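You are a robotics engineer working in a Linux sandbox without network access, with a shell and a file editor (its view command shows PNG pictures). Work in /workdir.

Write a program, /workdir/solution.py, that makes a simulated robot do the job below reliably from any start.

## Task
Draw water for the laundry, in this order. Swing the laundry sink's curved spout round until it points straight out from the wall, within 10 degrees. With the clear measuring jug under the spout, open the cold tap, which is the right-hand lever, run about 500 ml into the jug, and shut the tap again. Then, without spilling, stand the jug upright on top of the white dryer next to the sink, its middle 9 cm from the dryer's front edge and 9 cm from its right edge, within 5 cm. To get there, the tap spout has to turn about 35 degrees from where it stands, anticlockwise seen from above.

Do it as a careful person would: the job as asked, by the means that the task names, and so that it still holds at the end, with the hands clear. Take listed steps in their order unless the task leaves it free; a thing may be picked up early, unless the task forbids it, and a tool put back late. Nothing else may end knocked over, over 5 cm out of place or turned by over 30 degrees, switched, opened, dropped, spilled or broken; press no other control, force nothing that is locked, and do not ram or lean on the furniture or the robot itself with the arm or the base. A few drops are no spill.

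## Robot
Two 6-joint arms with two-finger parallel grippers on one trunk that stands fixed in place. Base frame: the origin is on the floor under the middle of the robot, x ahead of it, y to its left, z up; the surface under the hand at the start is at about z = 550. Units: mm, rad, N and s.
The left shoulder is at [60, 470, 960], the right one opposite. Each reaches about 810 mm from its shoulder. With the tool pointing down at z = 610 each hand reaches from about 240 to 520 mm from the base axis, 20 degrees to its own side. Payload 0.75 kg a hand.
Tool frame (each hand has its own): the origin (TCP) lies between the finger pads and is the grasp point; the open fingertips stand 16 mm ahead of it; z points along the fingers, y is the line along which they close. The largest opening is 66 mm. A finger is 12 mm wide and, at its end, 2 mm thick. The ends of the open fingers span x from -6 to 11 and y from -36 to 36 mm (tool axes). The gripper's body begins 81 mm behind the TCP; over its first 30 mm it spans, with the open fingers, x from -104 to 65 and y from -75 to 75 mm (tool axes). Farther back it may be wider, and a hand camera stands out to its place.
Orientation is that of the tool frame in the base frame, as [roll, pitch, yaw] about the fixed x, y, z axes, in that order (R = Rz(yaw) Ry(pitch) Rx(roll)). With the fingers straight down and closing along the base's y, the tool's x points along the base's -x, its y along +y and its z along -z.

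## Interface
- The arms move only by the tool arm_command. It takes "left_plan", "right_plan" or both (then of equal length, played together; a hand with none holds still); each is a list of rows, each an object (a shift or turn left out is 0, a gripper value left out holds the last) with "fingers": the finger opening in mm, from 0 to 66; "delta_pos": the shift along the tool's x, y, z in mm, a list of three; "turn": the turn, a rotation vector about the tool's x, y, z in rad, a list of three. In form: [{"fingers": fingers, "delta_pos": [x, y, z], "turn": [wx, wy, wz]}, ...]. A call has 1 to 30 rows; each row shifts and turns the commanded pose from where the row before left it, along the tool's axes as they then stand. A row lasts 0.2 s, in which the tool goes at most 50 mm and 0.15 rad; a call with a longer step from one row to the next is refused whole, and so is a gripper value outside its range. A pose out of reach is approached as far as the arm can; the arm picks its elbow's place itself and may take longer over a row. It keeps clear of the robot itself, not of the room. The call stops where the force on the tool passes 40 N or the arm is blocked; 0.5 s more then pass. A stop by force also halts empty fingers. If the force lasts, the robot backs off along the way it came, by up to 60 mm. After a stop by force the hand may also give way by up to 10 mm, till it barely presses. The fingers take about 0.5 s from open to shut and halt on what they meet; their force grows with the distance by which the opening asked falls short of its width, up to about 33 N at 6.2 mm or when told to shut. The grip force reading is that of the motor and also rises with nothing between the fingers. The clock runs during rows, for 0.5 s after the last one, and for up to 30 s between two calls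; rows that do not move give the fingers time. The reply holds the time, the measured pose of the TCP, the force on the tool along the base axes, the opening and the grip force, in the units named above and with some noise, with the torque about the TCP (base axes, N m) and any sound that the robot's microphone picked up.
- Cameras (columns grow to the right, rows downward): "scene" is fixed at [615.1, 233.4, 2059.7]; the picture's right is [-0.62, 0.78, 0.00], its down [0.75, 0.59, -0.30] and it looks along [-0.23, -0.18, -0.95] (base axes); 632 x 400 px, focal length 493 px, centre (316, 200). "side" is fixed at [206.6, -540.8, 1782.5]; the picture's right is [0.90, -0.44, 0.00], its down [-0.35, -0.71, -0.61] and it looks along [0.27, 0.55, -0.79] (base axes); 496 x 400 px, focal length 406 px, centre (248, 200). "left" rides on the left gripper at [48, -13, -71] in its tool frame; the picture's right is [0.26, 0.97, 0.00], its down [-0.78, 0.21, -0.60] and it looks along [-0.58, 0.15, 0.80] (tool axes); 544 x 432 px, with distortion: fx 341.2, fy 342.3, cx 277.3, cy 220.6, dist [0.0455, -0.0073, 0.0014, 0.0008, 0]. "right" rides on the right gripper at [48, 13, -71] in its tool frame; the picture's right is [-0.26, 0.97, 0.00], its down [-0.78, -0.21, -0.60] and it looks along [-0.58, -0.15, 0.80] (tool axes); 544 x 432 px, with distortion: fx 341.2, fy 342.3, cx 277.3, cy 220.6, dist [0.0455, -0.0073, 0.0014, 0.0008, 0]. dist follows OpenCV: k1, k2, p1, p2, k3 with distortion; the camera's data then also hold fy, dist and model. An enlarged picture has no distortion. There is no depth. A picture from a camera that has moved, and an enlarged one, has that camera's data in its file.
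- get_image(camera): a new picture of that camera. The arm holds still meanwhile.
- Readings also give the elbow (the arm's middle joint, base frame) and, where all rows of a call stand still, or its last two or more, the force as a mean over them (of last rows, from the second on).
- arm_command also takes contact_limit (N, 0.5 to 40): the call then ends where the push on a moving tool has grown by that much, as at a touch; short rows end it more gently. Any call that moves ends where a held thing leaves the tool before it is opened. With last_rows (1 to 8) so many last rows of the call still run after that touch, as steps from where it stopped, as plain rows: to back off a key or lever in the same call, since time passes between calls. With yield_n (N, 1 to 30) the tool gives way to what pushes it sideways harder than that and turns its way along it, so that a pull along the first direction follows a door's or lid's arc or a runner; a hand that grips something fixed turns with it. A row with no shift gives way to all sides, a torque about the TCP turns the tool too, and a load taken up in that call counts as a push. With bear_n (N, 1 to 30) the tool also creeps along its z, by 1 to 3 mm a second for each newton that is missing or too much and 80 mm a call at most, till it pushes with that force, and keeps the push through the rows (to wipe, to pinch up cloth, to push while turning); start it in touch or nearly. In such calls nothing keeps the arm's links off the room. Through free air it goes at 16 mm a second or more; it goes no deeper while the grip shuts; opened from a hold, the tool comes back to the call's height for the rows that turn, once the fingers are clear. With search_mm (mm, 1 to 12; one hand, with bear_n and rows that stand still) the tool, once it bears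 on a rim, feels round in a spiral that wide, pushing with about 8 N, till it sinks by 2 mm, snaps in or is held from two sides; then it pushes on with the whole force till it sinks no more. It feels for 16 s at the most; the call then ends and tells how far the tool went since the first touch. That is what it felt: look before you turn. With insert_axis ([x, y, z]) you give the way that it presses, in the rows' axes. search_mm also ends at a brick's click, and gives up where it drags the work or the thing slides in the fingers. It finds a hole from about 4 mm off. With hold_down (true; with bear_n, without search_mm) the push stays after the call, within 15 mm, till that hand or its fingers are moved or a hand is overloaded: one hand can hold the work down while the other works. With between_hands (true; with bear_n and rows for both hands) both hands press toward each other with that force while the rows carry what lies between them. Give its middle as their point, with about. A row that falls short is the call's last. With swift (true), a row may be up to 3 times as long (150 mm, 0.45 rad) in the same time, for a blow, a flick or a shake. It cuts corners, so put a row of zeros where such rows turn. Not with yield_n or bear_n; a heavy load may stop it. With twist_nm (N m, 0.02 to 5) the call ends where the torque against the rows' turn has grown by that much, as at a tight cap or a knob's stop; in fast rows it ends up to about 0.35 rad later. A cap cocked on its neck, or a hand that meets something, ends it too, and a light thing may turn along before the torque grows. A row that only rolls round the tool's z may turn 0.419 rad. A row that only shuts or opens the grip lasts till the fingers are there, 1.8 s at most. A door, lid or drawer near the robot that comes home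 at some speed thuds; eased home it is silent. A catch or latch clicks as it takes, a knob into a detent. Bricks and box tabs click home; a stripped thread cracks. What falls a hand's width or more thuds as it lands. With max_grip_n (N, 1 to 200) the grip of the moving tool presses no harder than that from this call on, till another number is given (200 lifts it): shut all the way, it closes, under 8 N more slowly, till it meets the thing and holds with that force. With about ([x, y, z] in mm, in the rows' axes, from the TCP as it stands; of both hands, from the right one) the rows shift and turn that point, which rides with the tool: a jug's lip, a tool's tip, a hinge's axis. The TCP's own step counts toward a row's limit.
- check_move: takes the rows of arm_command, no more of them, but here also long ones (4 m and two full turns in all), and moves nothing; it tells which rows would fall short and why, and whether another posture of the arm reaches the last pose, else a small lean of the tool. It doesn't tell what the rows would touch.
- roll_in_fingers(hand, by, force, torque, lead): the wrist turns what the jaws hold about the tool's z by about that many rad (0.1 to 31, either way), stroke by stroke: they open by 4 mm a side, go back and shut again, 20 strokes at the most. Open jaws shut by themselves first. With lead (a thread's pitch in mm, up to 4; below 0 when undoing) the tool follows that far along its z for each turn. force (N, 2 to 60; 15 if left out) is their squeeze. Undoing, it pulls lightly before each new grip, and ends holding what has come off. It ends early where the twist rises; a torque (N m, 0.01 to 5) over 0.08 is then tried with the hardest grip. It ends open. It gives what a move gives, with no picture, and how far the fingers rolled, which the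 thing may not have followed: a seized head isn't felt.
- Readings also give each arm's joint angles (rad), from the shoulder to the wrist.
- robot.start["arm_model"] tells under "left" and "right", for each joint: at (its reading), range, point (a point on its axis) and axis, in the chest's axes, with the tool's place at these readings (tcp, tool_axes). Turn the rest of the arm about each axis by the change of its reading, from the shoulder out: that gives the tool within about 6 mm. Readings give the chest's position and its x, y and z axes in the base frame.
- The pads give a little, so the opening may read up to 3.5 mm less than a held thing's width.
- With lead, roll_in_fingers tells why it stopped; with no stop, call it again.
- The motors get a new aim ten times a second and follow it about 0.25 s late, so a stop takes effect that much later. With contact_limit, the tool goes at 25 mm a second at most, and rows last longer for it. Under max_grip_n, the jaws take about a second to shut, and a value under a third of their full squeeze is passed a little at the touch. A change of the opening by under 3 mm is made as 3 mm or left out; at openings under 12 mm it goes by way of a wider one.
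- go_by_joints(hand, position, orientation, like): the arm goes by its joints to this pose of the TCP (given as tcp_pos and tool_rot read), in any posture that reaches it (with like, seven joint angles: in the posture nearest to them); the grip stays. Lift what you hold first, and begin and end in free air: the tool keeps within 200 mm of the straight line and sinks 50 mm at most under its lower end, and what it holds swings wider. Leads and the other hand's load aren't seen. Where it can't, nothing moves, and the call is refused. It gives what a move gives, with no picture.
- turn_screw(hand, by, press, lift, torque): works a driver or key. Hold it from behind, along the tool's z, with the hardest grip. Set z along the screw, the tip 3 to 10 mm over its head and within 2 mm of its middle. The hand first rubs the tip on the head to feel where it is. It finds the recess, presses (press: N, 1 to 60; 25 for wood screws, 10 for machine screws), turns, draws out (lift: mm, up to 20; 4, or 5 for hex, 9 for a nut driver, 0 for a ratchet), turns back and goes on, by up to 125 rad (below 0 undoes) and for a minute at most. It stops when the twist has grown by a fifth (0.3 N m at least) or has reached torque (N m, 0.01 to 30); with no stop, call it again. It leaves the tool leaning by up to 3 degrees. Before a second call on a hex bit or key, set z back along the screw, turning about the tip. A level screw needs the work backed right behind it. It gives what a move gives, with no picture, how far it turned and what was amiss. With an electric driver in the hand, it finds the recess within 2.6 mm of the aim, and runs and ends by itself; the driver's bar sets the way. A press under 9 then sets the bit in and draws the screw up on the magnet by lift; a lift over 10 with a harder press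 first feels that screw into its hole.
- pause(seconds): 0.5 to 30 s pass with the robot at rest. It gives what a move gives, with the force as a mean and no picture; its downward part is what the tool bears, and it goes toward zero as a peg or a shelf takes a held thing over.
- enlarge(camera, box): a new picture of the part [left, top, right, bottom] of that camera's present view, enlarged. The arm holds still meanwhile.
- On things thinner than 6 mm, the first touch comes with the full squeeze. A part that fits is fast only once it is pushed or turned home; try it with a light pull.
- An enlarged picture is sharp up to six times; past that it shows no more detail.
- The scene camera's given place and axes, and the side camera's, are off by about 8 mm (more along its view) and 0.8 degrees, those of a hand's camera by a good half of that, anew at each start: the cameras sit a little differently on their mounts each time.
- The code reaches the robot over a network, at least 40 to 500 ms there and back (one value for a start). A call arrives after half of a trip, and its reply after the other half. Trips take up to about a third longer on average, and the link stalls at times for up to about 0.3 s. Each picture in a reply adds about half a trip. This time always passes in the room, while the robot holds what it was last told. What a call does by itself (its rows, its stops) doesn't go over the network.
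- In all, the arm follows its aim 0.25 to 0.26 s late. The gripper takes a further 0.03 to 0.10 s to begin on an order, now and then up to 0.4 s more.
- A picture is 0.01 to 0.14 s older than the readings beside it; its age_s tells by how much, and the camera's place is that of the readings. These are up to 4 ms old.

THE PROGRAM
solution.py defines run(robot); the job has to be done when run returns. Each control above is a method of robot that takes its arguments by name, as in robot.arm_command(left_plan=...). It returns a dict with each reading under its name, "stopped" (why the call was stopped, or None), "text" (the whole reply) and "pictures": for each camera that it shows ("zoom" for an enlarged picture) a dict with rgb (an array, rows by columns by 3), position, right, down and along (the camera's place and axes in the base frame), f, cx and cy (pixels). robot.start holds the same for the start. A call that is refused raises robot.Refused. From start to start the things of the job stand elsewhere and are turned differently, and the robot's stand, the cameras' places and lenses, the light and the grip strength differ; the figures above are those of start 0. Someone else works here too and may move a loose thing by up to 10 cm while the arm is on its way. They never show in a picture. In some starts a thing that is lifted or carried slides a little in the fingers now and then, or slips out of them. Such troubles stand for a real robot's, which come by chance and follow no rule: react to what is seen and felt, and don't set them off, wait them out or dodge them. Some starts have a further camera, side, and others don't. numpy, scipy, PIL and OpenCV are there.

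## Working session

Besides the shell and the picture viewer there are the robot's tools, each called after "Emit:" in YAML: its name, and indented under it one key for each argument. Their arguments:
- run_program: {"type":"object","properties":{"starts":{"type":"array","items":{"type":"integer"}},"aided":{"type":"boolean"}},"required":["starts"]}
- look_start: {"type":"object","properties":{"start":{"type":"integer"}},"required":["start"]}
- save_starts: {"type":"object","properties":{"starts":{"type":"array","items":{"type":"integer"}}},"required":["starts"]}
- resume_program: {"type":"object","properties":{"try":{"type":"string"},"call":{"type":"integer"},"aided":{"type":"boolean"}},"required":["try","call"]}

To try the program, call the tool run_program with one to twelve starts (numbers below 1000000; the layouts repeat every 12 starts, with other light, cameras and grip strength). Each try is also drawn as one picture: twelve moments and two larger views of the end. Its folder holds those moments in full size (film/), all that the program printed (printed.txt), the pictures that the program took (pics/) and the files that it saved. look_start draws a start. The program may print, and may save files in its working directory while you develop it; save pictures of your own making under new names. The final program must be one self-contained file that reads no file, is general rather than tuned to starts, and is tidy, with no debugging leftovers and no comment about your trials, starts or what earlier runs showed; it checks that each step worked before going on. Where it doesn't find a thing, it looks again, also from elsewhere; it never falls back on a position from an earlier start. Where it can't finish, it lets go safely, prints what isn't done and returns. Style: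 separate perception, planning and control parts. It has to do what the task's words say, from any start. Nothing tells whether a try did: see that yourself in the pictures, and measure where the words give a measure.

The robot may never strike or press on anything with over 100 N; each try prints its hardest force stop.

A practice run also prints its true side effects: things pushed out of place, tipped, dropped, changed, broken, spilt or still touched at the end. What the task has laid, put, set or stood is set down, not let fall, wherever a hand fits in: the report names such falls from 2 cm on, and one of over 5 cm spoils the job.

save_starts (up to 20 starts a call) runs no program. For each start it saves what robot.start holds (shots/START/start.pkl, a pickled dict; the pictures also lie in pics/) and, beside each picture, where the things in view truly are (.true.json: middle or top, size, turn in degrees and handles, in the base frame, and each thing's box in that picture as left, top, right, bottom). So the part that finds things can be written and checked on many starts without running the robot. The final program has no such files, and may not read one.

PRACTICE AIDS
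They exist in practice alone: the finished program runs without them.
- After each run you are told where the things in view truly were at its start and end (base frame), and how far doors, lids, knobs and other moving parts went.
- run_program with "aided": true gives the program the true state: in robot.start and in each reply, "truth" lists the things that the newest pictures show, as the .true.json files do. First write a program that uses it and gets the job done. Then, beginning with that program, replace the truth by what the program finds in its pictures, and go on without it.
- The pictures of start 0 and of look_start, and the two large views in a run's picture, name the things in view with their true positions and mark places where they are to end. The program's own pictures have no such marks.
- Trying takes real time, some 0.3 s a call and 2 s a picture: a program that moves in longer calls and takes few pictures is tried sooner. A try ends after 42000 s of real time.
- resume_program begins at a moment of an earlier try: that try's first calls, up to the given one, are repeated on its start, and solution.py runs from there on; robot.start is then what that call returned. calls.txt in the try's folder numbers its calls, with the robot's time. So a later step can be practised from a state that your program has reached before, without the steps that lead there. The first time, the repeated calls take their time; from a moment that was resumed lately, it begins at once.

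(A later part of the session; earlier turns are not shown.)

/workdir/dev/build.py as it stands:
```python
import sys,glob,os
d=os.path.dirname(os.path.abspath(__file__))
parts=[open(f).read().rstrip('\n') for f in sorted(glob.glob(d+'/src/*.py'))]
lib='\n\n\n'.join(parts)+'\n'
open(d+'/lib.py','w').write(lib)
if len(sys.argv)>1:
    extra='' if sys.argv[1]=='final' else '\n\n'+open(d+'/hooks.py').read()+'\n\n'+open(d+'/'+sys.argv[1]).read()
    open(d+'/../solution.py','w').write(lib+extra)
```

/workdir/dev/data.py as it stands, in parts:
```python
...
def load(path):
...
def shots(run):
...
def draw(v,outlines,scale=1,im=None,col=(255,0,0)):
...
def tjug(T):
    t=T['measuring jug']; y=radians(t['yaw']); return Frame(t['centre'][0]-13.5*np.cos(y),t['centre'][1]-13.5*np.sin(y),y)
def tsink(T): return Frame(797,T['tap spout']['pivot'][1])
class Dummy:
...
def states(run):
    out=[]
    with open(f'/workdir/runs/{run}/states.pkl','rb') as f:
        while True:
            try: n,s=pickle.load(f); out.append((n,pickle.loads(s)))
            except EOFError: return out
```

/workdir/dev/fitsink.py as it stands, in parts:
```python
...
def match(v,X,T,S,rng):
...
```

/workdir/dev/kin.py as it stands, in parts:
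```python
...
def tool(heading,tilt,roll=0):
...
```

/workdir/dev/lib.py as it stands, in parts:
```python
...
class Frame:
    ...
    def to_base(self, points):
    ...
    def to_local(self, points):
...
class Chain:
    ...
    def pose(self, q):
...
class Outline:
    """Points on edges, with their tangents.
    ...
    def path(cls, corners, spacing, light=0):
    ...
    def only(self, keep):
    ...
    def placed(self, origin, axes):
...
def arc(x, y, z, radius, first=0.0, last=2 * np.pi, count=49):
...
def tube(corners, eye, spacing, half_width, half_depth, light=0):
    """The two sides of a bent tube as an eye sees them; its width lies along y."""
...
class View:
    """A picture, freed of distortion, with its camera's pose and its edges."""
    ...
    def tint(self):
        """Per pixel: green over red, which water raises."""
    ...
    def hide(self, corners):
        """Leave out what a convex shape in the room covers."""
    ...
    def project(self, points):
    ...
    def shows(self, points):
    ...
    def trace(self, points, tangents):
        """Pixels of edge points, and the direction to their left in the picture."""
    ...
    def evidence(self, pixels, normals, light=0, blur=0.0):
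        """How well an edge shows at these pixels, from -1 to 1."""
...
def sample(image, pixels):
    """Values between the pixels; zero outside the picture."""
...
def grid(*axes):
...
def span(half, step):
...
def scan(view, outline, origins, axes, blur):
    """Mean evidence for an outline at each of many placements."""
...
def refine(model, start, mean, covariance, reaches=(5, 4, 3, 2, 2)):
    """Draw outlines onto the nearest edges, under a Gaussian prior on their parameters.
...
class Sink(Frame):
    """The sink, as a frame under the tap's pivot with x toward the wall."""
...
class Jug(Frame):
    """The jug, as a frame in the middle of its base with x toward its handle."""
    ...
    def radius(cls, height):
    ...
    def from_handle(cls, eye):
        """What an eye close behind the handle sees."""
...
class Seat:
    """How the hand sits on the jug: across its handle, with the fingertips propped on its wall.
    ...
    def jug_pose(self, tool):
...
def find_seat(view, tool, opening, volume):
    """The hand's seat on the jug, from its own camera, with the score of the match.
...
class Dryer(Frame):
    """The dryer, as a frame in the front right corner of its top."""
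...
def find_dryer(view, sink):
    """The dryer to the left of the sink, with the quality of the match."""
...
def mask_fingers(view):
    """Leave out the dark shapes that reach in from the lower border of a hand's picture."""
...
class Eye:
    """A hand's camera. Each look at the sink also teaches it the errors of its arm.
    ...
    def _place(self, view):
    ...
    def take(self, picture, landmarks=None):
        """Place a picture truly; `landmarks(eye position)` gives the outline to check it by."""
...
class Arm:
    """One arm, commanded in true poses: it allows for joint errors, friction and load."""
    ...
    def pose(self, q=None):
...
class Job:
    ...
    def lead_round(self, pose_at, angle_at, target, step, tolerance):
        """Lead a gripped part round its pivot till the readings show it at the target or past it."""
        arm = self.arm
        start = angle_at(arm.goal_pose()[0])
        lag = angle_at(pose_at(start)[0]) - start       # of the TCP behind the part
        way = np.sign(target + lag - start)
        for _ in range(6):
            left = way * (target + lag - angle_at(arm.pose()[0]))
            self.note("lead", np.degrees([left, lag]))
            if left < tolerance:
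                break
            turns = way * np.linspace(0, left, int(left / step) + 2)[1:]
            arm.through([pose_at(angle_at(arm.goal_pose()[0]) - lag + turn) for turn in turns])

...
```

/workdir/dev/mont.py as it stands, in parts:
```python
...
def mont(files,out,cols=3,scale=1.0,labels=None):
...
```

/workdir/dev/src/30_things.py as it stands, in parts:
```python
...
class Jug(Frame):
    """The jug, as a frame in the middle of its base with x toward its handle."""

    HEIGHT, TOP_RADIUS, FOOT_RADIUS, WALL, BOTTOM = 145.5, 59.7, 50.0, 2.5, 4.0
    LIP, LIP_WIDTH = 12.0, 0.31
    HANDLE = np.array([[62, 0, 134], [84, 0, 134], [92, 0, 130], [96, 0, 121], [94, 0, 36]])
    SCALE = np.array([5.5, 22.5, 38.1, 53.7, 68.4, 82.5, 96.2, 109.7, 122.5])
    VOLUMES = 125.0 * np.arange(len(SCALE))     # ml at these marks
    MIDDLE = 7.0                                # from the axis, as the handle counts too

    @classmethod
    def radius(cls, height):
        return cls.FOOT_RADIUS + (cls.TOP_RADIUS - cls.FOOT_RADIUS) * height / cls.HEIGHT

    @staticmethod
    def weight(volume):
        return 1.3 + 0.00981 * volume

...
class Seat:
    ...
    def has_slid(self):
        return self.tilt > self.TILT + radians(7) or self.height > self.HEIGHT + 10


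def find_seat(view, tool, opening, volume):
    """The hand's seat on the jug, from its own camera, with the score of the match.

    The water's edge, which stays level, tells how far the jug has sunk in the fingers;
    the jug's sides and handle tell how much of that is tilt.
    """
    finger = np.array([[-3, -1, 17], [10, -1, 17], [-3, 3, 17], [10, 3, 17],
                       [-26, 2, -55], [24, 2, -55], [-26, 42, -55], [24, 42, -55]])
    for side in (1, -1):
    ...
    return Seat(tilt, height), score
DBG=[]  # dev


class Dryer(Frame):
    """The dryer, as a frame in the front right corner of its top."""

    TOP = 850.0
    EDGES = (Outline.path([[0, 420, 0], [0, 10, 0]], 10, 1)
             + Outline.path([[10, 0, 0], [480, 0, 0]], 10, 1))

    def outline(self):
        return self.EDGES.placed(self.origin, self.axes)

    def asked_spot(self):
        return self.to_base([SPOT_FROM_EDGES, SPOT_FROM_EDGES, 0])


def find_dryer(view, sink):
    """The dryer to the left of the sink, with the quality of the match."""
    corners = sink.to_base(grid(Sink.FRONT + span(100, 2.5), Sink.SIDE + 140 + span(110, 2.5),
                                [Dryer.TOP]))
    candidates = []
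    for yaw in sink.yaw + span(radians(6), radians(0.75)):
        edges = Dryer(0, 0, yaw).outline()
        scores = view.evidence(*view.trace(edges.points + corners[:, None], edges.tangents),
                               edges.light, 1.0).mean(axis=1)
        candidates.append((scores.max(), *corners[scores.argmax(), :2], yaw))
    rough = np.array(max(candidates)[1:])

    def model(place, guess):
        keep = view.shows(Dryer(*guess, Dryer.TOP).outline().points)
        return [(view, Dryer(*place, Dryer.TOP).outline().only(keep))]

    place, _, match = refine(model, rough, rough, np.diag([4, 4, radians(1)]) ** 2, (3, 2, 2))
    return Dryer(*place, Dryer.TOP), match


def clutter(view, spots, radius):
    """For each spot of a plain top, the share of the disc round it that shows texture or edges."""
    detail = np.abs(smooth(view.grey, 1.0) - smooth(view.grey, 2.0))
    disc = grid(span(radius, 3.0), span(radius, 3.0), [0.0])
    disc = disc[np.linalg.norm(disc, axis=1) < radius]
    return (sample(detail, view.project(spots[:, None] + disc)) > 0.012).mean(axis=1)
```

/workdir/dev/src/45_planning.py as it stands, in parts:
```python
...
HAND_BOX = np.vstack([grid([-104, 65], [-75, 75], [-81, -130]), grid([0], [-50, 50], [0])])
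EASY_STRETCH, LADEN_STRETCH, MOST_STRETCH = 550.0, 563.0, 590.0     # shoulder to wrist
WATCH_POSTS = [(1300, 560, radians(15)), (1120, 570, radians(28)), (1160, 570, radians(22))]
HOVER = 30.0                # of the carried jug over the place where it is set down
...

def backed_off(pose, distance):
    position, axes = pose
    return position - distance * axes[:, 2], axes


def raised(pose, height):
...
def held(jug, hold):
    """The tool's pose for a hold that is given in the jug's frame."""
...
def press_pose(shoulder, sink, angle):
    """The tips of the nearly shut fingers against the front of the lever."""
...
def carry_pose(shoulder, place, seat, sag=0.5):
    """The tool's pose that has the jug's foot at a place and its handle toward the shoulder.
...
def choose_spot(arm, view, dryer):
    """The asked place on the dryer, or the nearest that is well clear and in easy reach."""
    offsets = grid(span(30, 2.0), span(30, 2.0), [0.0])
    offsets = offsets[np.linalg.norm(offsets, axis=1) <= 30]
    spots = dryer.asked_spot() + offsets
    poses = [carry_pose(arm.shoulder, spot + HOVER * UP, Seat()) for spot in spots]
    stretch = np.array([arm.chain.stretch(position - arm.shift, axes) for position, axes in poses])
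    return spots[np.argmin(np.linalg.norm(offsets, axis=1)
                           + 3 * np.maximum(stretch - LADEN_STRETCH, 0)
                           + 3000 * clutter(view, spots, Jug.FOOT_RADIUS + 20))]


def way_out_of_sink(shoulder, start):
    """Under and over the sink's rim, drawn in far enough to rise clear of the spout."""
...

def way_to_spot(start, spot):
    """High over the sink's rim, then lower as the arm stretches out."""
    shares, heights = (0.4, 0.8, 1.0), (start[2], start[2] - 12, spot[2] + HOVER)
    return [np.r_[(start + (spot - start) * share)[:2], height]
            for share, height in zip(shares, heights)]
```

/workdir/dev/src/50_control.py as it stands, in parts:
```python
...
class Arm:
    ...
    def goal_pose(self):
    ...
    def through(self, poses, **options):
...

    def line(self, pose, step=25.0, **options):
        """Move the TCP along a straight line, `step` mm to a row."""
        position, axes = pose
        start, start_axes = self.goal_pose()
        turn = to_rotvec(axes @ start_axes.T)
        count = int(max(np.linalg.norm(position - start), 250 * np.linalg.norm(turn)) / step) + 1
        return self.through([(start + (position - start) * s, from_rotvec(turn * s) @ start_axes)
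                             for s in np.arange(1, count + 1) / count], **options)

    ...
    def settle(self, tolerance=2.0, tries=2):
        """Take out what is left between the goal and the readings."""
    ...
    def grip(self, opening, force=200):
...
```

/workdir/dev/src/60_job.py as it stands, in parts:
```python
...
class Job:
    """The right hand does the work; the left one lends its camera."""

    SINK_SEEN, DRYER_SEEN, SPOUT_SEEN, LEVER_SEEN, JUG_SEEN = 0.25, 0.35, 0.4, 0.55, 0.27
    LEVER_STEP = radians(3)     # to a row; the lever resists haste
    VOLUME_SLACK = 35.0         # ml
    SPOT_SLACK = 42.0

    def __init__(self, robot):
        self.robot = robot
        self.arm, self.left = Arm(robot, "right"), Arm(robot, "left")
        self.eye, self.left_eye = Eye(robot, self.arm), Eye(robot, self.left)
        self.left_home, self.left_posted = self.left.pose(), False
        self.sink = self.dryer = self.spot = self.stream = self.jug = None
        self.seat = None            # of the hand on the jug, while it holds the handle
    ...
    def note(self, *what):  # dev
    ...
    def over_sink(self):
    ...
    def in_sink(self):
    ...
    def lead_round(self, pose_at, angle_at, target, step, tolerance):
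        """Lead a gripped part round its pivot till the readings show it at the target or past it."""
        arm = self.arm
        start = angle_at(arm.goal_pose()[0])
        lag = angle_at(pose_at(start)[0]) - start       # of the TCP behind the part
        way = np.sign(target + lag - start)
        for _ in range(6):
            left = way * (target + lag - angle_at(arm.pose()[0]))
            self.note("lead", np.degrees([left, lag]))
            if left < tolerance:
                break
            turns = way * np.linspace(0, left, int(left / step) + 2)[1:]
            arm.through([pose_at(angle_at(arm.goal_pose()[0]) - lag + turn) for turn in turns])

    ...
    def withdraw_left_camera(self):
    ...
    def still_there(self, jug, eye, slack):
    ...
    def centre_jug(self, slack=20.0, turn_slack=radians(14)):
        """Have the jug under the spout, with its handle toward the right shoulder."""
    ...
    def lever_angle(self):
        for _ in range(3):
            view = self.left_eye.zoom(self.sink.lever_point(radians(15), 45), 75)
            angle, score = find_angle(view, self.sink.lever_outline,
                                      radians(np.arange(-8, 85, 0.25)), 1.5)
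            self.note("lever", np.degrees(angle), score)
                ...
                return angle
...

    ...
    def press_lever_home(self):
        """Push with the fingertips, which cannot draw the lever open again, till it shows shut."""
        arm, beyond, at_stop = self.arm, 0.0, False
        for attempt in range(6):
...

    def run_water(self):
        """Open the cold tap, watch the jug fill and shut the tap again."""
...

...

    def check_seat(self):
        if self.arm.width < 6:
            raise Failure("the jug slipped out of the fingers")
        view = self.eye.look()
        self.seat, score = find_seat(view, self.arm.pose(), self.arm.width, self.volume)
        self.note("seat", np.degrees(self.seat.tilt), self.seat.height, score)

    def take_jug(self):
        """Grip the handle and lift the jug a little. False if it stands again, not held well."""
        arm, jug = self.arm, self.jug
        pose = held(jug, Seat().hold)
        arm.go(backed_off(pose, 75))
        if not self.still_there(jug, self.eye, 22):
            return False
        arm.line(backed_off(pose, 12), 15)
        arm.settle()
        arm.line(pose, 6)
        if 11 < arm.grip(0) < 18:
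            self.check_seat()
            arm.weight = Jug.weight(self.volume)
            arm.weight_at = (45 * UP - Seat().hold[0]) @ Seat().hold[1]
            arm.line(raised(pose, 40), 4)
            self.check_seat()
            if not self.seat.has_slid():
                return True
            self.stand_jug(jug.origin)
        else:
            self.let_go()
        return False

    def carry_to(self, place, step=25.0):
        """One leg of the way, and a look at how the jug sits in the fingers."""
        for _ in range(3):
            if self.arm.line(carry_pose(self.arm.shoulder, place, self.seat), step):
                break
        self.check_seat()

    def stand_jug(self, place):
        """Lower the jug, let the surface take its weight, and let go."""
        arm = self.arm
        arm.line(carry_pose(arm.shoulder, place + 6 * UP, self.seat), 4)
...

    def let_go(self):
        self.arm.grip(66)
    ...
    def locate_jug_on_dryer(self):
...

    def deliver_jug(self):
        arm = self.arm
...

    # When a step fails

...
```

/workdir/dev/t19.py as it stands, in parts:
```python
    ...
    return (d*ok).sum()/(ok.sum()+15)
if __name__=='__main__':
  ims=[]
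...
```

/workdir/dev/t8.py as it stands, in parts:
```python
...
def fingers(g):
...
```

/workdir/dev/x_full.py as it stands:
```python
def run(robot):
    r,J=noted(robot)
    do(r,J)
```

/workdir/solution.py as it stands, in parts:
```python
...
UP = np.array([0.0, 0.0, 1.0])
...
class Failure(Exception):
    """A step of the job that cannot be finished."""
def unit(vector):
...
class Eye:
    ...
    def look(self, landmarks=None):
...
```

```bash
cd /workdir/dev; cat > seats.py <<'E'
"collects every in-hand picture of the runs, placed as the program placed it, with the true seat"
from data import *
import re
def collect(run):
    st,S=shots('/workdir/runs/'+run); ST={}
    for n,s in states(run): ST.setdefault(n,s)
    notes={int(l.split()[1][1:]):l for l in open(f'/workdir/runs/{run}/notes.txt') if l.split()[2]=='seat'}
    out=[];r=Dummy(st)
    for s in S:
        if s['n'] in notes and s['cam']=='right':
            A=Arm(r,'right');E=Eye(r,A);state=ST[s['n']];A.__dict__.update(state['arm']);E.__dict__.update(state['eye'])
            b=notes[s['n']].split('|')[0].split()
            out.append(dict(run=run,n=s['n'],file=s['file'],A=A,E=E,tool=A.pose(),width=A.width,volume=state['job']['volume'],
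                true=float(b[b.index('seat',3)+1]) if 'foot' in b else None,got=float(b[3]),truth=s['truth'].get('measuring jug')))
    return out
def view(c): return c['E'].take(load(c['file']))
def all_seats(pats=('02[1-9]*','0[3-9]*')):
    return [c for p in pats for d in sorted(glob.glob('/workdir/runs/'+p)) if os.path.exists(d+'/states.pkl') for c in collect(os.path.basename(d))]
if __name__=='__main__':
    ims=[];labs=[]
    for run,ns in (('022_start3',(123,125,131,135)),('022_start6',None)):
        C=collect(run); C=[c for c in C if c['n'] in ns] if ns else [C[i] for i in (2,3,5,6)]
        for c in C:
            v=view(c);t=v.tint();find_seat(v,c['tool'],c['width'],c['volume'])
            im=v.rgb.copy();im[v.free<.5,2]=110
            ims+=[im,np.dstack([np.uint8(np.clip((t-np.median(t))*1500+90,0,255))]*3)];labs+=[f"{run} {c['n']} true {c['true']} got {c['got']}",'']
    mont(ims,'m.png',4,0.62,labs)
E
python3 seats.py
```

```text
(no output)
```

View /workdir/dev/m.png

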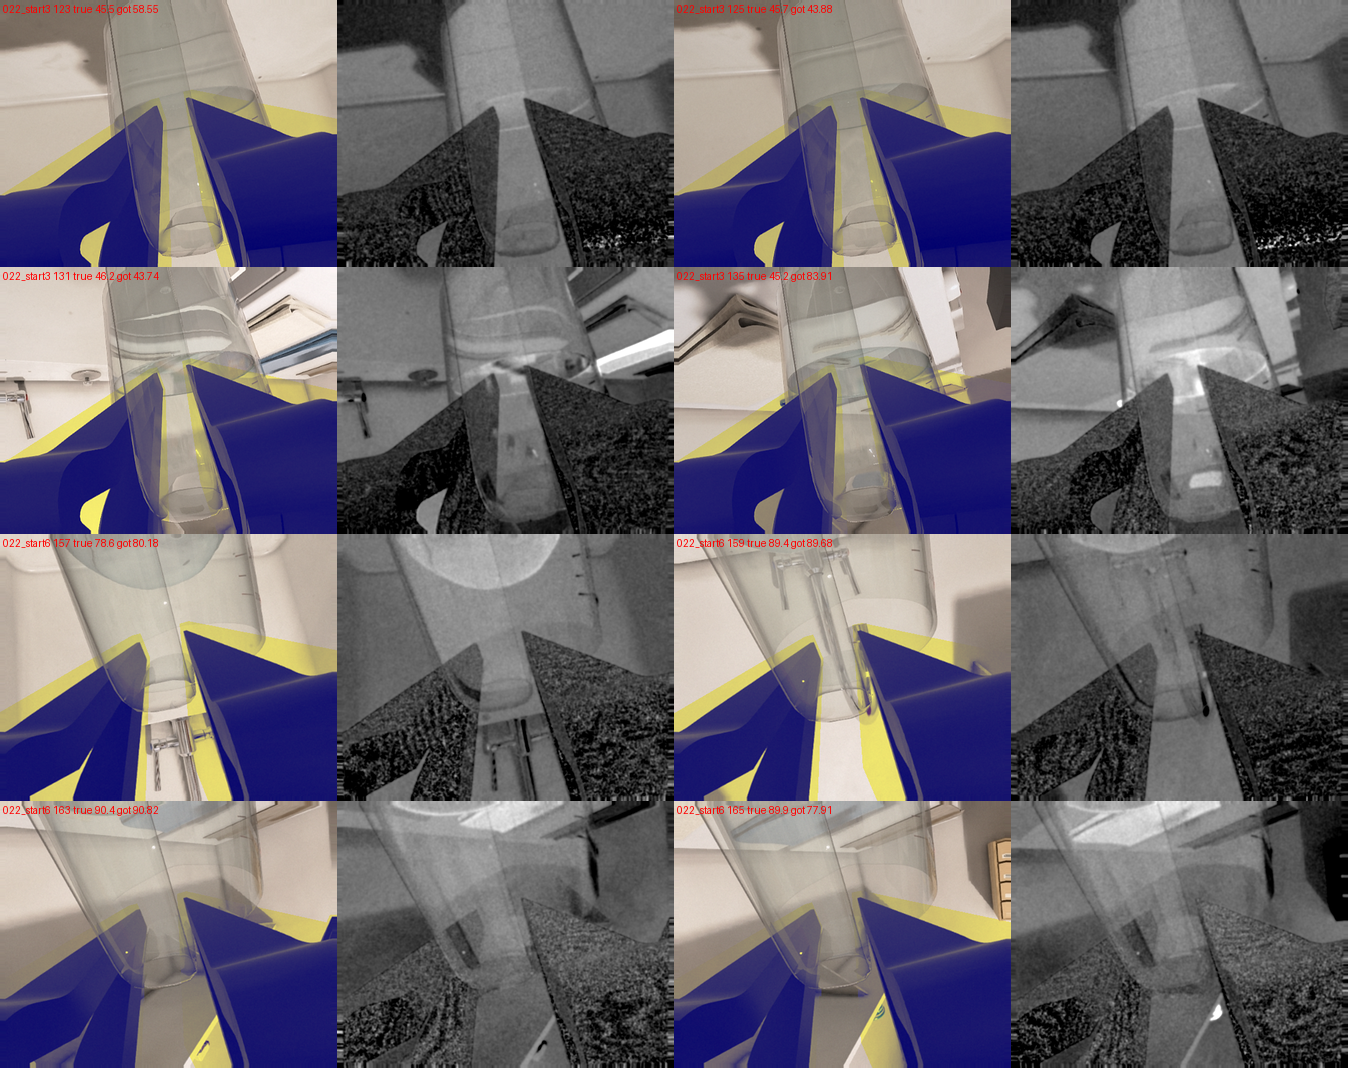

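```bash
cd /workdir/dev; cat > t22.py <<'E'
from seats import *
ims=[]
for run,i,seat in (('022_start3',1,(44,84)),('022_start10',2,(50,82)),('022_start6',2,(80,121)),('022_start6',3,(89,125))):
    c=collect(run)[i]; v=view(c); tool=c['tool']; find_seat(v,tool,c['width'],c['volume'])
    level=np.interp(c['volume'],Jug.VOLUMES,Jug.SCALE); water=Outline.path(arc(0,0,0,Jug.radius(level)-Jug.WALL),5)
    s0=np.array([radians(seat[0]),seat[1],0,0,0,0]); o,a=Seat(*s0).jug_pose(tool); eye=(v.position-o)@a
    body=Jug.from_handle(eye)
    def outline(s):
        o,a=Seat(*s).jug_pose(tool); return body.placed(o,a)+water.placed(o+level*a[:,2],np.eye(3))
    s=refine(lambda s,g:[(v,outline(s).only(v.shows(outline(g).points)))],s0,s0,np.diag(Seat.PLAY**2),(9,6,4,3,2))[0]
    o,a=Seat(*s).jug_pose(tool); print(run,c['true'],np.degrees(s[0]).round(1),s[1:4],np.degrees(s[4:]),'eye',(v.position-o)@a)
    g=cv2.createCLAHE(4,(4,4)).apply(cv2.cvtColor(v.rgb,cv2.COLOR_RGB2GRAY)); v.rgb=np.dstack([g]*3)
    im=draw(v,[outline(s)],1.25)
    marks=Outline.path(arc(0,0,Jug.SCALE[1],51,radians(-111),radians(-100),4),4)
    for h in Jug.SCALE[2:]: marks+=Outline.path(arc(0,0,h,Jug.radius(h),radians(-111),radians(-100),4),4)
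    im=draw(v,[marks.placed(o,a),tube(Jug.HANDLE[:4],eye,2,11.3,4.5).placed(o,a),Outline.path([[92,-8,135.5],[92,8,135.5]],2).placed(o,a)],1.25,im,(0,200,0)); ims.append(im)
mont(ims,'m.png',2,1)
E
python3 t22.py
```

```text
022_start3 45.7 43.8 [83.8  0.2 -0.4] [-0.4 -0.3] eye [155.1 -12.9 113.2]
022_start10 50.3 51.2 [81.2  1.2 -0.5] [ 0.2 -0.2] eye [149.8 -13.1  99.2]
022_start6 78.6 80.7 [119.7  -0.4   0.3] [ 0.4 -1. ] eye [148.6 -17.4  85.4]
022_start6 89.4 90.9 [123.9  -1.    0.2] [-0.   0.1] eye [140.3 -16.4  73.9]
```

View /workdir/dev/m.png

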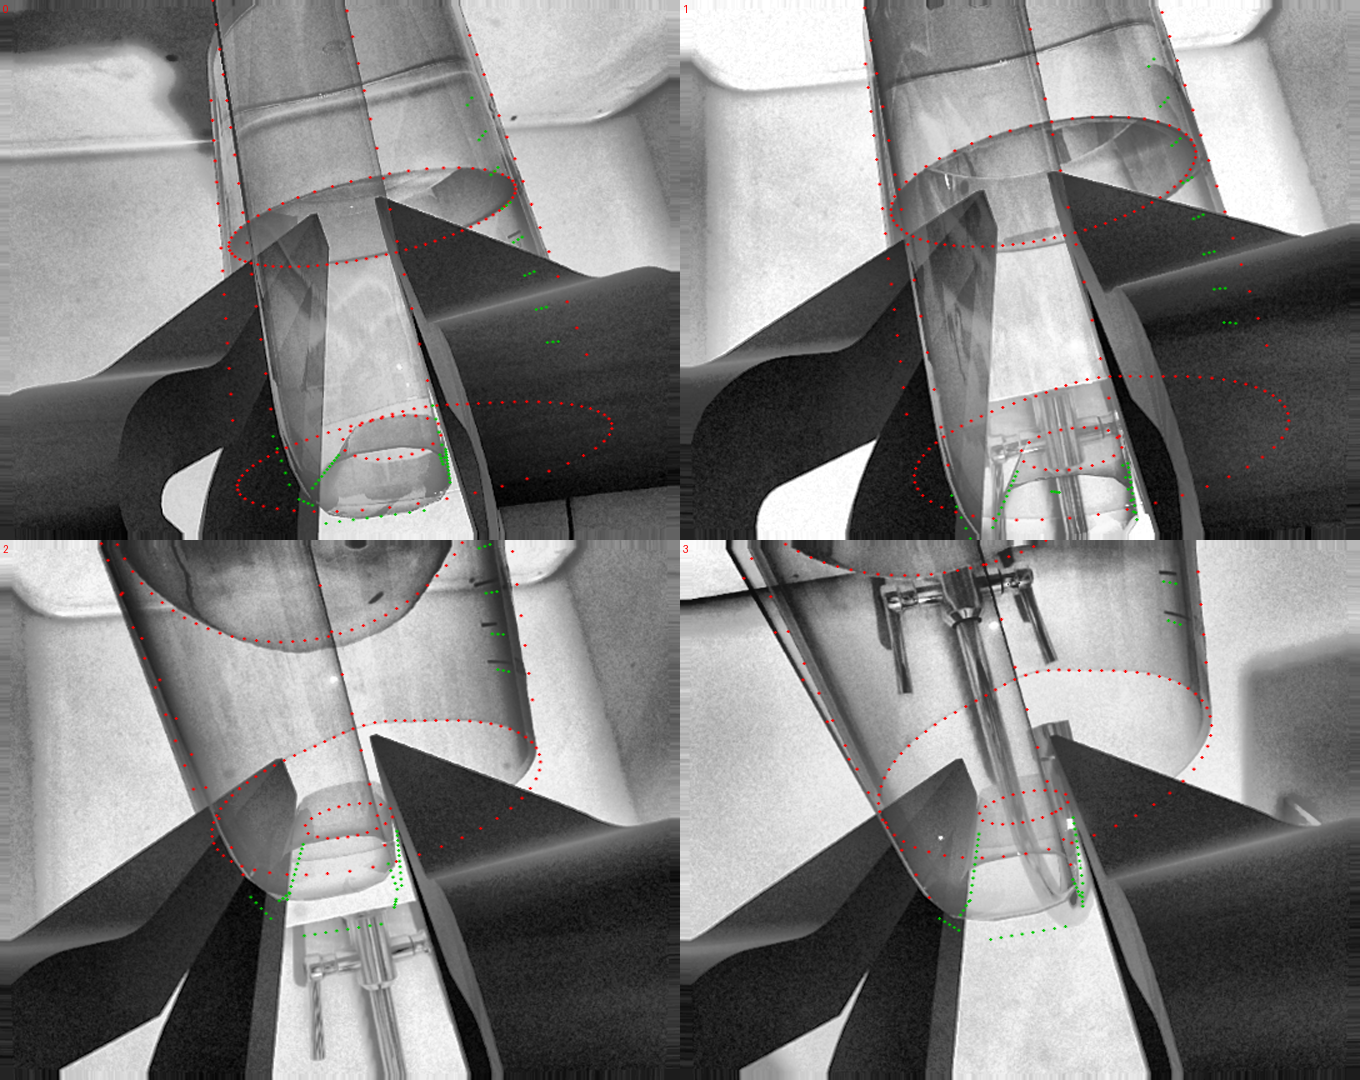

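```bash
cd /workdir/dev; python3 - <<'E'
s=open('src/30_things.py').read()
a=s.index('def find_seat'); b=s.index('class Dryer')
s=s[:a]+'''def find_seat(view, tool, opening, volume, last):
    """The hand's seat on the jug, from its own camera, with the score of the match.

    The water's edge, which stays level, tells how far the jug has sunk in the fingers; the
    jug's outline tells how much of that is tilt. It takes clear evidence to leave `last`.
    """
    finger = np.array([[-3, -1, 17], [10, -1, 17], [-3, 3, 17], [10, 3, 17],
                       [-26, 2, -55], [24, 2, -55], [-26, 42, -55], [24, 42, -55]])
    for side in (1, -1):
        view.hide((finger + [0, opening / 2, 0]) * [1, side, 1] @ tool[1].T + tool[0])
    level = np.interp(volume, Jug.VOLUMES, Jug.SCALE)
    water = Outline.path(arc(0, 0, 0, Jug.radius(level) - Jug.WALL), 4)
    origin, axes = last.jug_pose(tool)
    body, tint = Jug.from_handle((view.position - origin) @ axes), view.tint()

    def outline(seat):
        origin, axes = Seat(*seat).jug_pose(tool)
        return body.placed(origin, axes) + water.placed(origin + level * axes[:, 2], np.eye(3))

    def model(seat, guess):
        return [(view, outline(seat).only(view.shows(outline(guess).points)))]

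    def scores_of(seats, blur):
        origins, axes = map(np.array, zip(*(Seat(*seat).jug_pose(tool) for seat in seats)))
        pixels, inward = view.trace(water.points + (origins + level * axes[:, :, 2])[:, None],
                                    water.tangents)
        inside, outside = pixels + inward, pixels - 6 * inward
        seen = (sample(view.free, inside) > 0.9) & (sample(view.free, outside) > 0.9)
        contrast = np.clip((sample(tint, inside) - sample(tint, outside)) / 0.04, -1, 1)
        edge = (view.evidence(pixels, inward, blur=blur) + W[0] * contrast * seen).mean(axis=1)
        moved = np.hypot(np.degrees(seats[:, 0] - last.tilt), seats[:, 1] - last.height)
        return scan(view, body, origins, axes, blur) + W[1] * edge - W[2] * np.tanh(moved / W[3])

    seats = grid(radians(np.arange(42, 100, 2.0)), np.arange(76, 132, 1.5))
    scores, starts = scores_of(seats, 2.5), [[last.tilt, last.height]]
    for _ in range(W[4]):
        starts.append(seats[scores.argmax()])
        scores[np.all(np.abs(seats - starts[-1]) < [radians(5), 5], axis=1)] = -np.inf
    found = np.array([refine(model, start, start, np.diag(Seat.PLAY ** 2), (9, 6, 4, 3, 2))[0]
                      for start in np.pad(starts, ((0, 0), (0, 4)))])
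    scores = scores_of(found, 0.0)
    DBG[:]=zip(scores,found)  # dev
    return Seat(*found[scores.argmax(), :2]), scores.max()
DBG=[]; W=[0.5,0.6,0.04,15,8]  # dev


'''+s[b:]
open('src/30_things.py','w').write(s)
E
python3 build.py
cat > t23.py <<'E'
from seats import *
import time
C=all_seats(); C=[c for c in C if c['true'] is not None]
for c in C: c['v']=view(c)
def go(verbose):
    errs=[];run=None;t0=time.time();line='';marg=[]
    for c in C:
        if c['run']!=run or c['truth']['foot_top_z'][0] in(549,550,551,552) and c['truth']['tilt']<2: last=Seat()
        if c['run']!=run: line+='\n'+c['run']
        run=c['run']; last,sc=find_seat(c['v'],c['tool'],c['width'],c['volume'],last)
        e=np.degrees(last.tilt)-c['true']; errs.append(e)
        bad=[s for s,f in DBG if abs(np.degrees(f[0])-c['true'])>10 or np.hypot(np.degrees(f[0]-last.tilt),f[1]-last.height)>14]; marg.append(sc-max(bad,default=-.1))
        line+=f" {np.degrees(last.tilt):.0f}/{last.height:.0f}[{c['true']:.0f}]{sc:.2f}"+(f'm{marg[-1]:.2f}' if marg[-1]<.06 else '')
    e=np.abs(errs); print(W,'mean %.1f max %.1f >5: %d; margin min %.2f p10 %.2f; %.2fs'%(e.mean(),e.max(),(e>5).sum(),min(marg),np.percentile(marg,10),(time.time()-t0)/len(C)),line if verbose else '')
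go(True)
if len(sys.argv)>1:
  for w in ([0,0.6,0.04,15,8],[1,0.6,0.04,15,8],[0.5,0.3,0.04,15,8],[0.5,1.0,0.04,15,8],[0.5,0.6,0.0,15,8],[0.5,0.6,0.08,15,8],[0.5,0.6,0.04,15,4]):
    W[:]=w; go(False)
E
python3 t23.py 1
```

```text
[0.5, 0.6, 0.04, 15, 8] mean 1.5 max 5.9 >5: 1; margin min 0.02 p10 0.05; 0.13s 
021_start1 45/83[45]0.29 44/82[46]0.35 46/82[46]0.34m0.05 45/83[46]0.28m0.03 45/83[46]0.28 43/86[46]0.30 46/81[46]0.31
021_start8 45/85[46]0.39 45/86[46]0.49 46/86[46]0.45 46/85[46]0.41 50/87[49]0.41 50/89[50]0.42 49/89[50]0.52
022_start10 42/78[45]0.27 44/78[46]0.35 52/80[50]0.48 50/83[50]0.32 49/82[50]0.36 49/82[50]0.36 47/82[50]0.32m0.04
022_start21 41/80[45]0.23 47/82[48]0.39 45/82[48]0.29m0.06 48/81[49]0.25 48/81[48]0.25 47/83[48]0.29 48/83[49]0.28
022_start3 42/85[46]0.47 43/86[46]0.52 42/86[46]0.45 44/85[46]0.47 44/85[46]0.35 44/87[46]0.46 44/86[45]0.40
022_start6 44/81[46]0.35 45/82[45]0.43 85/111[79]0.32m0.02 91/124[89]0.27 91/124[90]0.38 91/124[90]0.35 89/95[90]0.32m0.03
[0, 0.6, 0.04, 15, 8] mean 1.6 max 6.0 >5: 3; margin min 0.00 p10 0.04; 0.12s 
[1, 0.6, 0.04, 15, 8] mean 1.6 max 5.9 >5: 1; margin min 0.02 p10 0.05; 0.13s 
[0.5, 0.3, 0.04, 15, 8] mean 1.5 max 5.9 >5: 1; margin min 0.02 p10 0.04; 0.13s 
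[0.5, 1.0, 0.04, 15, 8] mean 1.6 max 6.7 >5: 1; margin min 0.01 p10 0.05; 0.12s 
[0.5, 0.6, 0.0, 15, 8] mean 2.6 max 9.6 >5: 7; margin min 0.01 p10 0.02; 0.13s 
[0.5, 0.6, 0.08, 15, 8] mean 1.4 max 5.9 >5: 1; margin min 0.01 p10 0.08; 0.12s 
[0.5, 0.6, 0.04, 15, 4] mean 1.4 max 5.9 >5: 1; margin min 0.03 p10 0.06; 0.10s 
```

```bash
cd /workdir/dev; cat > dryers.py <<'E'
from data import *
def dryer_view(run):
    st,S=shots('/workdir/runs/'+run); n=[int(l.split()[1][1:]) for l in open(f'/workdir/runs/{run}/notes.txt') if l.split()[2]=='dryer'][0]
    state=[s for k,s in states(run) if k==n][0]; s=[s for s in S if s['n']==n][0]
    r=Dummy(st);A=Arm(r,'right');E=Eye(r,A);A.__dict__.update(state['arm']);E.__dict__.update(state['eye'])
    v=View(load(s['file'])); mask_fingers(v); E._place(v); f=state['job']['sink']
    return v,Sink(f[2][0],f[2][1],f[3])
if __name__=='__main__':
    ims=[]
    for run in ('022_start3','022_start6'):
        v,sink=dryer_view(run); d,m=find_dryer(v,sink); true=Dryer(*sink.to_base([-547,380,0])[:2],sink.yaw,850)
        im=draw(v,[d.outline()],2.5); im=draw(v,[true.outline()],2.5,im,(0,200,0)); c=(v.project(d.origin)*2.5).astype(int)
        ims.append(im[max(c[1]-120,0):c[1]+480,max(c[0]-200,0):c[0]+450]); print(run,sink.to_local(d.origin),np.degrees(d.yaw-sink.yaw).round(1),v.position-d.origin)
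    mont(ims,'m.png',2,1)
E
python3 dryers.py
```

```text
022_start3 [-567.2  379.4  850. ] -0.5 [ -43.8 -259.7  375.6]
022_start6 [-553.2  378.5  850. ] -0.0 [ -49.4 -201.9  369.4]
```

View /workdir/dev/m.png

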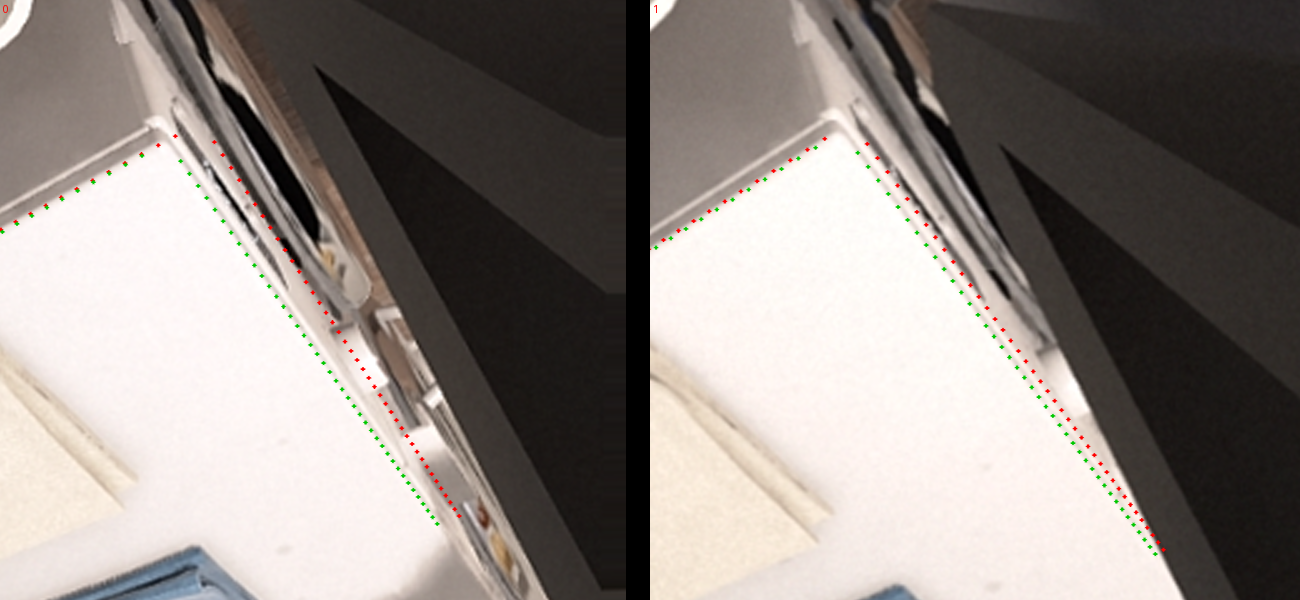

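```bash
cd /workdir/dev; python3 - <<'E'
s=open('src/30_things.py').read()
a=s.index('def find_dryer'); b=s.index('def clutter')
s=s[:a]+'''def find_dryer(view, sink):
    """The dryer to the left of the sink, with the quality of the match.

    Its front shows many edges side by side; that of the top is the one with none just inside it.
    """
    xs, ys = Sink.FRONT + span(100, 2.0), Sink.SIDE + 140 + span(110, 2.0)
    corners = sink.to_base(grid(xs, ys, [Dryer.TOP]))
    candidates = []
    for yaw in sink.yaw + span(radians(6), radians(0.5)):
        edges = Dryer(0, 0, yaw).outline()
        shown = view.evidence(*view.trace(edges.points + corners[:, None], edges.tangents),
                              edges.light).reshape(len(xs), len(ys), -1)
        scores = 0.0
        for axis in (0, 1):
            edge = shown[..., np.abs(edges.tangents[:, axis]) < 0.5].mean(axis=2)
            inside = np.max([np.roll(edge, -steps, axis) for steps in range(3, 13)], axis=0)
            scores = scores + (edge - 1.5 * np.maximum(inside, 0)) / 2
        candidates.append((scores.max(), *corners[scores.argmax(), :2], yaw))
    match, *place = max(candidates)
    return Dryer(*place, Dryer.TOP), match


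'''+s[b:]
s=s.replace('''        edge = (view.evidence(pixels, inward, blur=blur) + W[0] * contrast * seen).mean(axis=1)
        moved = np.hypot(np.degrees(seats[:, 0] - last.tilt), seats[:, 1] - last.height)
        return scan(view, body, origins, axes, blur) + W[1] * edge - W[2] * np.tanh(moved / W[3])
''','''        edge = (view.evidence(pixels, inward, blur=blur) + 0.5 * contrast * seen).mean(axis=1)
        turned, sunk = Jug.FOOT_RADIUS * (seats[:, 0] - last.tilt), seats[:, 1] - last.height
        unlikely = np.tanh(np.hypot(turned, sunk) / 14) + np.tanh(np.maximum(-turned - sunk - 4, 0) / 8)
        return scan(view, body, origins, axes, blur) + 0.6 * edge - 0.055 * unlikely
''').replace("range(W[4])","range(6)").replace("DBG=[]; W=[0.5,0.6,0.04,15,8]  # dev","DBG=[]  # dev")
s=s.replace("It takes clear evidence to leave `last`.","It takes clear evidence to leave `last`, and\n    more to rise from it.")
s=s.replace("self.tilt > self.TILT + radians(7) or self.height > self.HEIGHT + 10","self.tilt > self.TILT + radians(10) or self.height > self.HEIGHT + 14")
open('src/30_things.py','w').write(s)
s=open('t23.py').read().replace("print(W,","print(")
open('t23.py','w').write(s[:s.index('if len(sys')])
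E
python3 build.py; python3 t23.py | grep -E "mean|start6"
cat > t24.py <<'E'
from dryers import *
import time
for d in sorted(glob.glob('/workdir/runs/01[4]*')+glob.glob('/workdir/runs/0[2-9]*')):
    run=os.path.basename(d)
    if not os.path.exists(d+'/notes.txt') or ' dryer ' not in open(d+'/notes.txt').read(): continue
    v,sink=dryer_view(run); t0=time.time(); D,m=find_dryer(v,sink); print(run,sink.to_local(D.origin)[:2]-[-547,380],np.degrees(D.yaw-sink.yaw).round(1),'%.2f %.1fs'%(m,time.time()-t0))
E
python3 t24.py
```

```text
mean 1.5 max 5.9 >5: 1; margin min 0.02 p10 0.06; 0.17s 
022_start6 44/81[46]0.35 45/82[45]0.43 85/111[79]0.31m0.02 91/124[89]0.26 91/124[90]0.38 91/124[90]0.35 91/124[90]0.29m0.04
014_start1 [0.  2.4] 0.0 0.51 4.2s
014_start10 [-2.  -1.6] 0.5 0.41 4.4s
014_start8 [2.  2.4] 0.0 0.42 4.2s
021_start1 [2.  2.4] 0.0 0.49 4.0s
021_start8 [2.  2.4] 0.0 0.42 4.2s
022_start10 [2.  0.4] 0.0 0.50 4.2s
022_start21 [2.  2.4] 0.0 0.39 3.9s
022_start3 [0.  0.4] 0.0 0.51 4.0s
022_start6 [0.  0.4] 0.0 0.46 3.9s
```

```bash
cd /workdir/dev; python3 - <<'E'
s=open('src/60_job.py').read()
a=s.index("        arm, beyond, at_stop = self.arm"); b=s.index("    def run_water")
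s=s[:a]+'''        arm, beyond = self.arm, radians(1.2)
        angle = max(self.lever_angle() - self.lever_shut, 0.0)
        for _ in range(5):
            clear = backed_off(press_pose(arm.shoulder, self.sink, angle), 15)
            arm.go(clear)
            arm.grip(5)
            angles = np.linspace(angle + radians(3), -beyond, int((angle + beyond) / radians(0.8)) + 4)
            at_stop = not arm.through([press_pose(arm.shoulder, self.sink, to) for to in angles])
            self.note("pressed", np.degrees(beyond))
            arm.line(clear, 12)
            angle = self.lever_angle() - self.lever_shut
            if angle < radians(1.5 if at_stop else 0.5):
                return
            beyond += 0.0 if at_stop else min(angle, radians(3)) + radians(0.5)
        raise Failure("the cold tap would not shut")

'''+s[b:]
s=s.replace("radians(np.arange(-8, 85, 0.25))","radians(np.arange(-8, 85, 0.2))")
s=s.replace("0.25, 0.35, 0.4, 0.55, 0.27","0.25, 0.22, 0.4, 0.55, 0.27")
a=s.index("    def check_seat"); b=s.index("    def let_go")
s=s[:a]+'''    def check_seat(self):
        if self.arm.width < 6:
            raise Failure("the jug slipped out of the fingers")
        view = self.eye.look()
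        self.seat, score = find_seat(view, self.arm.pose(), self.arm.width, self.volume, self.seat)
        self.note("seat", np.degrees(self.seat.tilt), self.seat.height, score)

    def take_jug(self):
        """Grip the handle and lift the jug a little. False if the jug was not there to take."""
        arm, pose = self.arm, held(self.jug, Seat().hold)
        arm.go(backed_off(pose, 75))
        if not self.still_there(self.jug, self.eye, 26):
            return False
        arm.line(backed_off(pose, 12), 15)
        arm.settle()
        if not (arm.line(pose, 6) and 11 < arm.grip(0) < 18):
            self.let_go()
            return False
        self.seat = Seat()
        arm.weight = Jug.weight(self.volume)
        arm.weight_at = (45 * UP - self.seat.hold[0]) @ self.seat.hold[1]
        arm.line(raised(pose, 40), 4)
        self.check_seat()
        return True

    def carry_to(self, place, step=25.0):
        """One leg of the way, and a look at how the jug sits in the fingers."""
        arm = self.arm
        if not arm.line(carry_pose(arm.shoulder, place, self.seat), step):
            with suppress(Failure):
                arm.go(carry_pose(arm.shoulder, drawn_in(arm.shoulder, place, 10), self.seat))
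        self.check_seat()

    def stand_jug(self, place):
        """Lower the jug, and let go once the surface bears it."""
        arm = self.arm
        arm.line(carry_pose(arm.shoulder, place + 6 * UP, self.seat), 4)
        self.note("lower")
        arm.weight = 0.0
        for depth in (3, 3, 10, 18, 26, 34):
            lowered = arm.line(carry_pose(arm.shoulder, place - depth * UP, self.seat, sag=0), 6, 7)
            self.note("rest")
            if lowered and arm.pose()[0][2] > arm.goal_pose()[0][2] - 4:
                break
        self.let_go()

'''+s[b:]
a=s.index("    def deliver_jug"); b=s.index("    # When a step fails")
s=s[:a]+'''    def lift_out_of_sink(self):
        """A jug that slips before it is out of the sink is stood down and taken anew."""
        arm, tries = self.arm, 6
        for attempt in range(tries):
            if attempt or np.linalg.norm(self.jug.origin - self.stream) > 30:
                arm.go(self.in_sink())
                self.centre_jug(35.0, radians(25))
            self.withdraw_left_camera()
            if not self.take_jug():
                continue
            low, high = way_out_of_sink(arm.shoulder, self.jug.origin)
            if not self.seat.has_slid():
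                self.carry_to(low)
            if not self.seat.has_slid():
                arm.go(carry_pose(arm.shoulder, high, self.seat))
                self.check_seat()
                return high
            self.carry_to(self.jug.origin + HOVER * UP, 15)
            self.stand_jug(self.jug.origin)
        raise Failure("the handle gave no firm hold")

    def deliver_jug(self):
        way = way_to_spot(self.arm.shoulder, self.lift_out_of_sink(), self.spot)
        for place in way:
            self.carry_to(place)
        self.stand_jug(self.spot)
        for retries in (3, 2, 1, 0):
            self.jug = self.locate_jug_on_dryer()
            miss = max(np.linalg.norm(self.jug.to_base([[0, 0, 0], [Jug.MIDDLE, 0, 0]])
                                      - self.dryer.asked_spot(), axis=1))
            self.note("placed", miss)
            if miss < self.SPOT_SLACK:
                self.arm.go(self.over_sink())
                return
            if retries and self.take_jug():
                self.carry_to(way[-1], 12)
                self.stand_jug(self.spot)
        raise Failure(f"the jug stands {miss:.0f} mm from its place")

'''+s[b:]
s=s.replace("arm, tries = self.arm, 6\n        for attempt in range(tries):","arm = self.arm\n        for attempt in range(7):")
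s=s.replace("SPOT_SLACK = 42.0","SPOT_SLACK = 44.0")
open('src/60_job.py','w').write(s)

s=open('src/30_things.py').read()
s=s.replace("    MIDDLE = 7.0                                # from the axis, as the handle counts too\n","    MIDDLE = 13.5                               # from the axis, if the handle counts too\n")
open('src/30_things.py','w').write(s)

s=open('src/45_planning.py').read()
s=s.replace("carry_pose(arm.shoulder, spot + HOVER * UP, Seat())","carry_pose(arm.shoulder, spot, Seat())").replace("550.0, 563.0, 590.0","550.0, 560.0, 590.0")
a=s.index("def way_to_spot")
s=s[:a]+'''def way_to_spot(shoulder, start, spot):
    """High over the sink's rim, then lower as the arm stretches out."""
    end = drawn_in(shoulder, spot, 7) + HOVER * UP
    return [np.r_[(start + (end - start) * share)[:2], height]
            for share, height in ((0.4, start[2]), (0.8, start[2] - 12), (1.0, end[2]))]
'''
s=s.replace('''def backed_off(''','''def drawn_in(shoulder, point, distance):
    return point + distance * unit((shoulder - point) * [1, 1, 0])


def backed_off(''')
open('src/45_planning.py','w').write(s)

s=open('src/50_control.py').read()
s=s.replace('''    def line(self, pose, step=25.0, **options):
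        """Move the TCP along a straight line, `step` mm to a row."""''','''    def line(self, pose, step=25.0, least_rows=1, **options):
        """Move the TCP along a straight line, `step` mm to a row at the most."""''')
s=s.replace("count = int(max(np.linalg.norm(position - start), 250 * np.linalg.norm(turn)) / step) + 1","length = max(np.linalg.norm(position - start), 250 * np.linalg.norm(turn))\n        count = max(int(length / step) + 1, least_rows)")
open('src/50_control.py','w').write(s)
s=open('t23.py').read()
open('t23.py','w').write(s)
E
python3 build.py x_full.py; python3 -c "import ast;ast.parse(open('/workdir/solution.py').read())"
```

```text
(no output)
```

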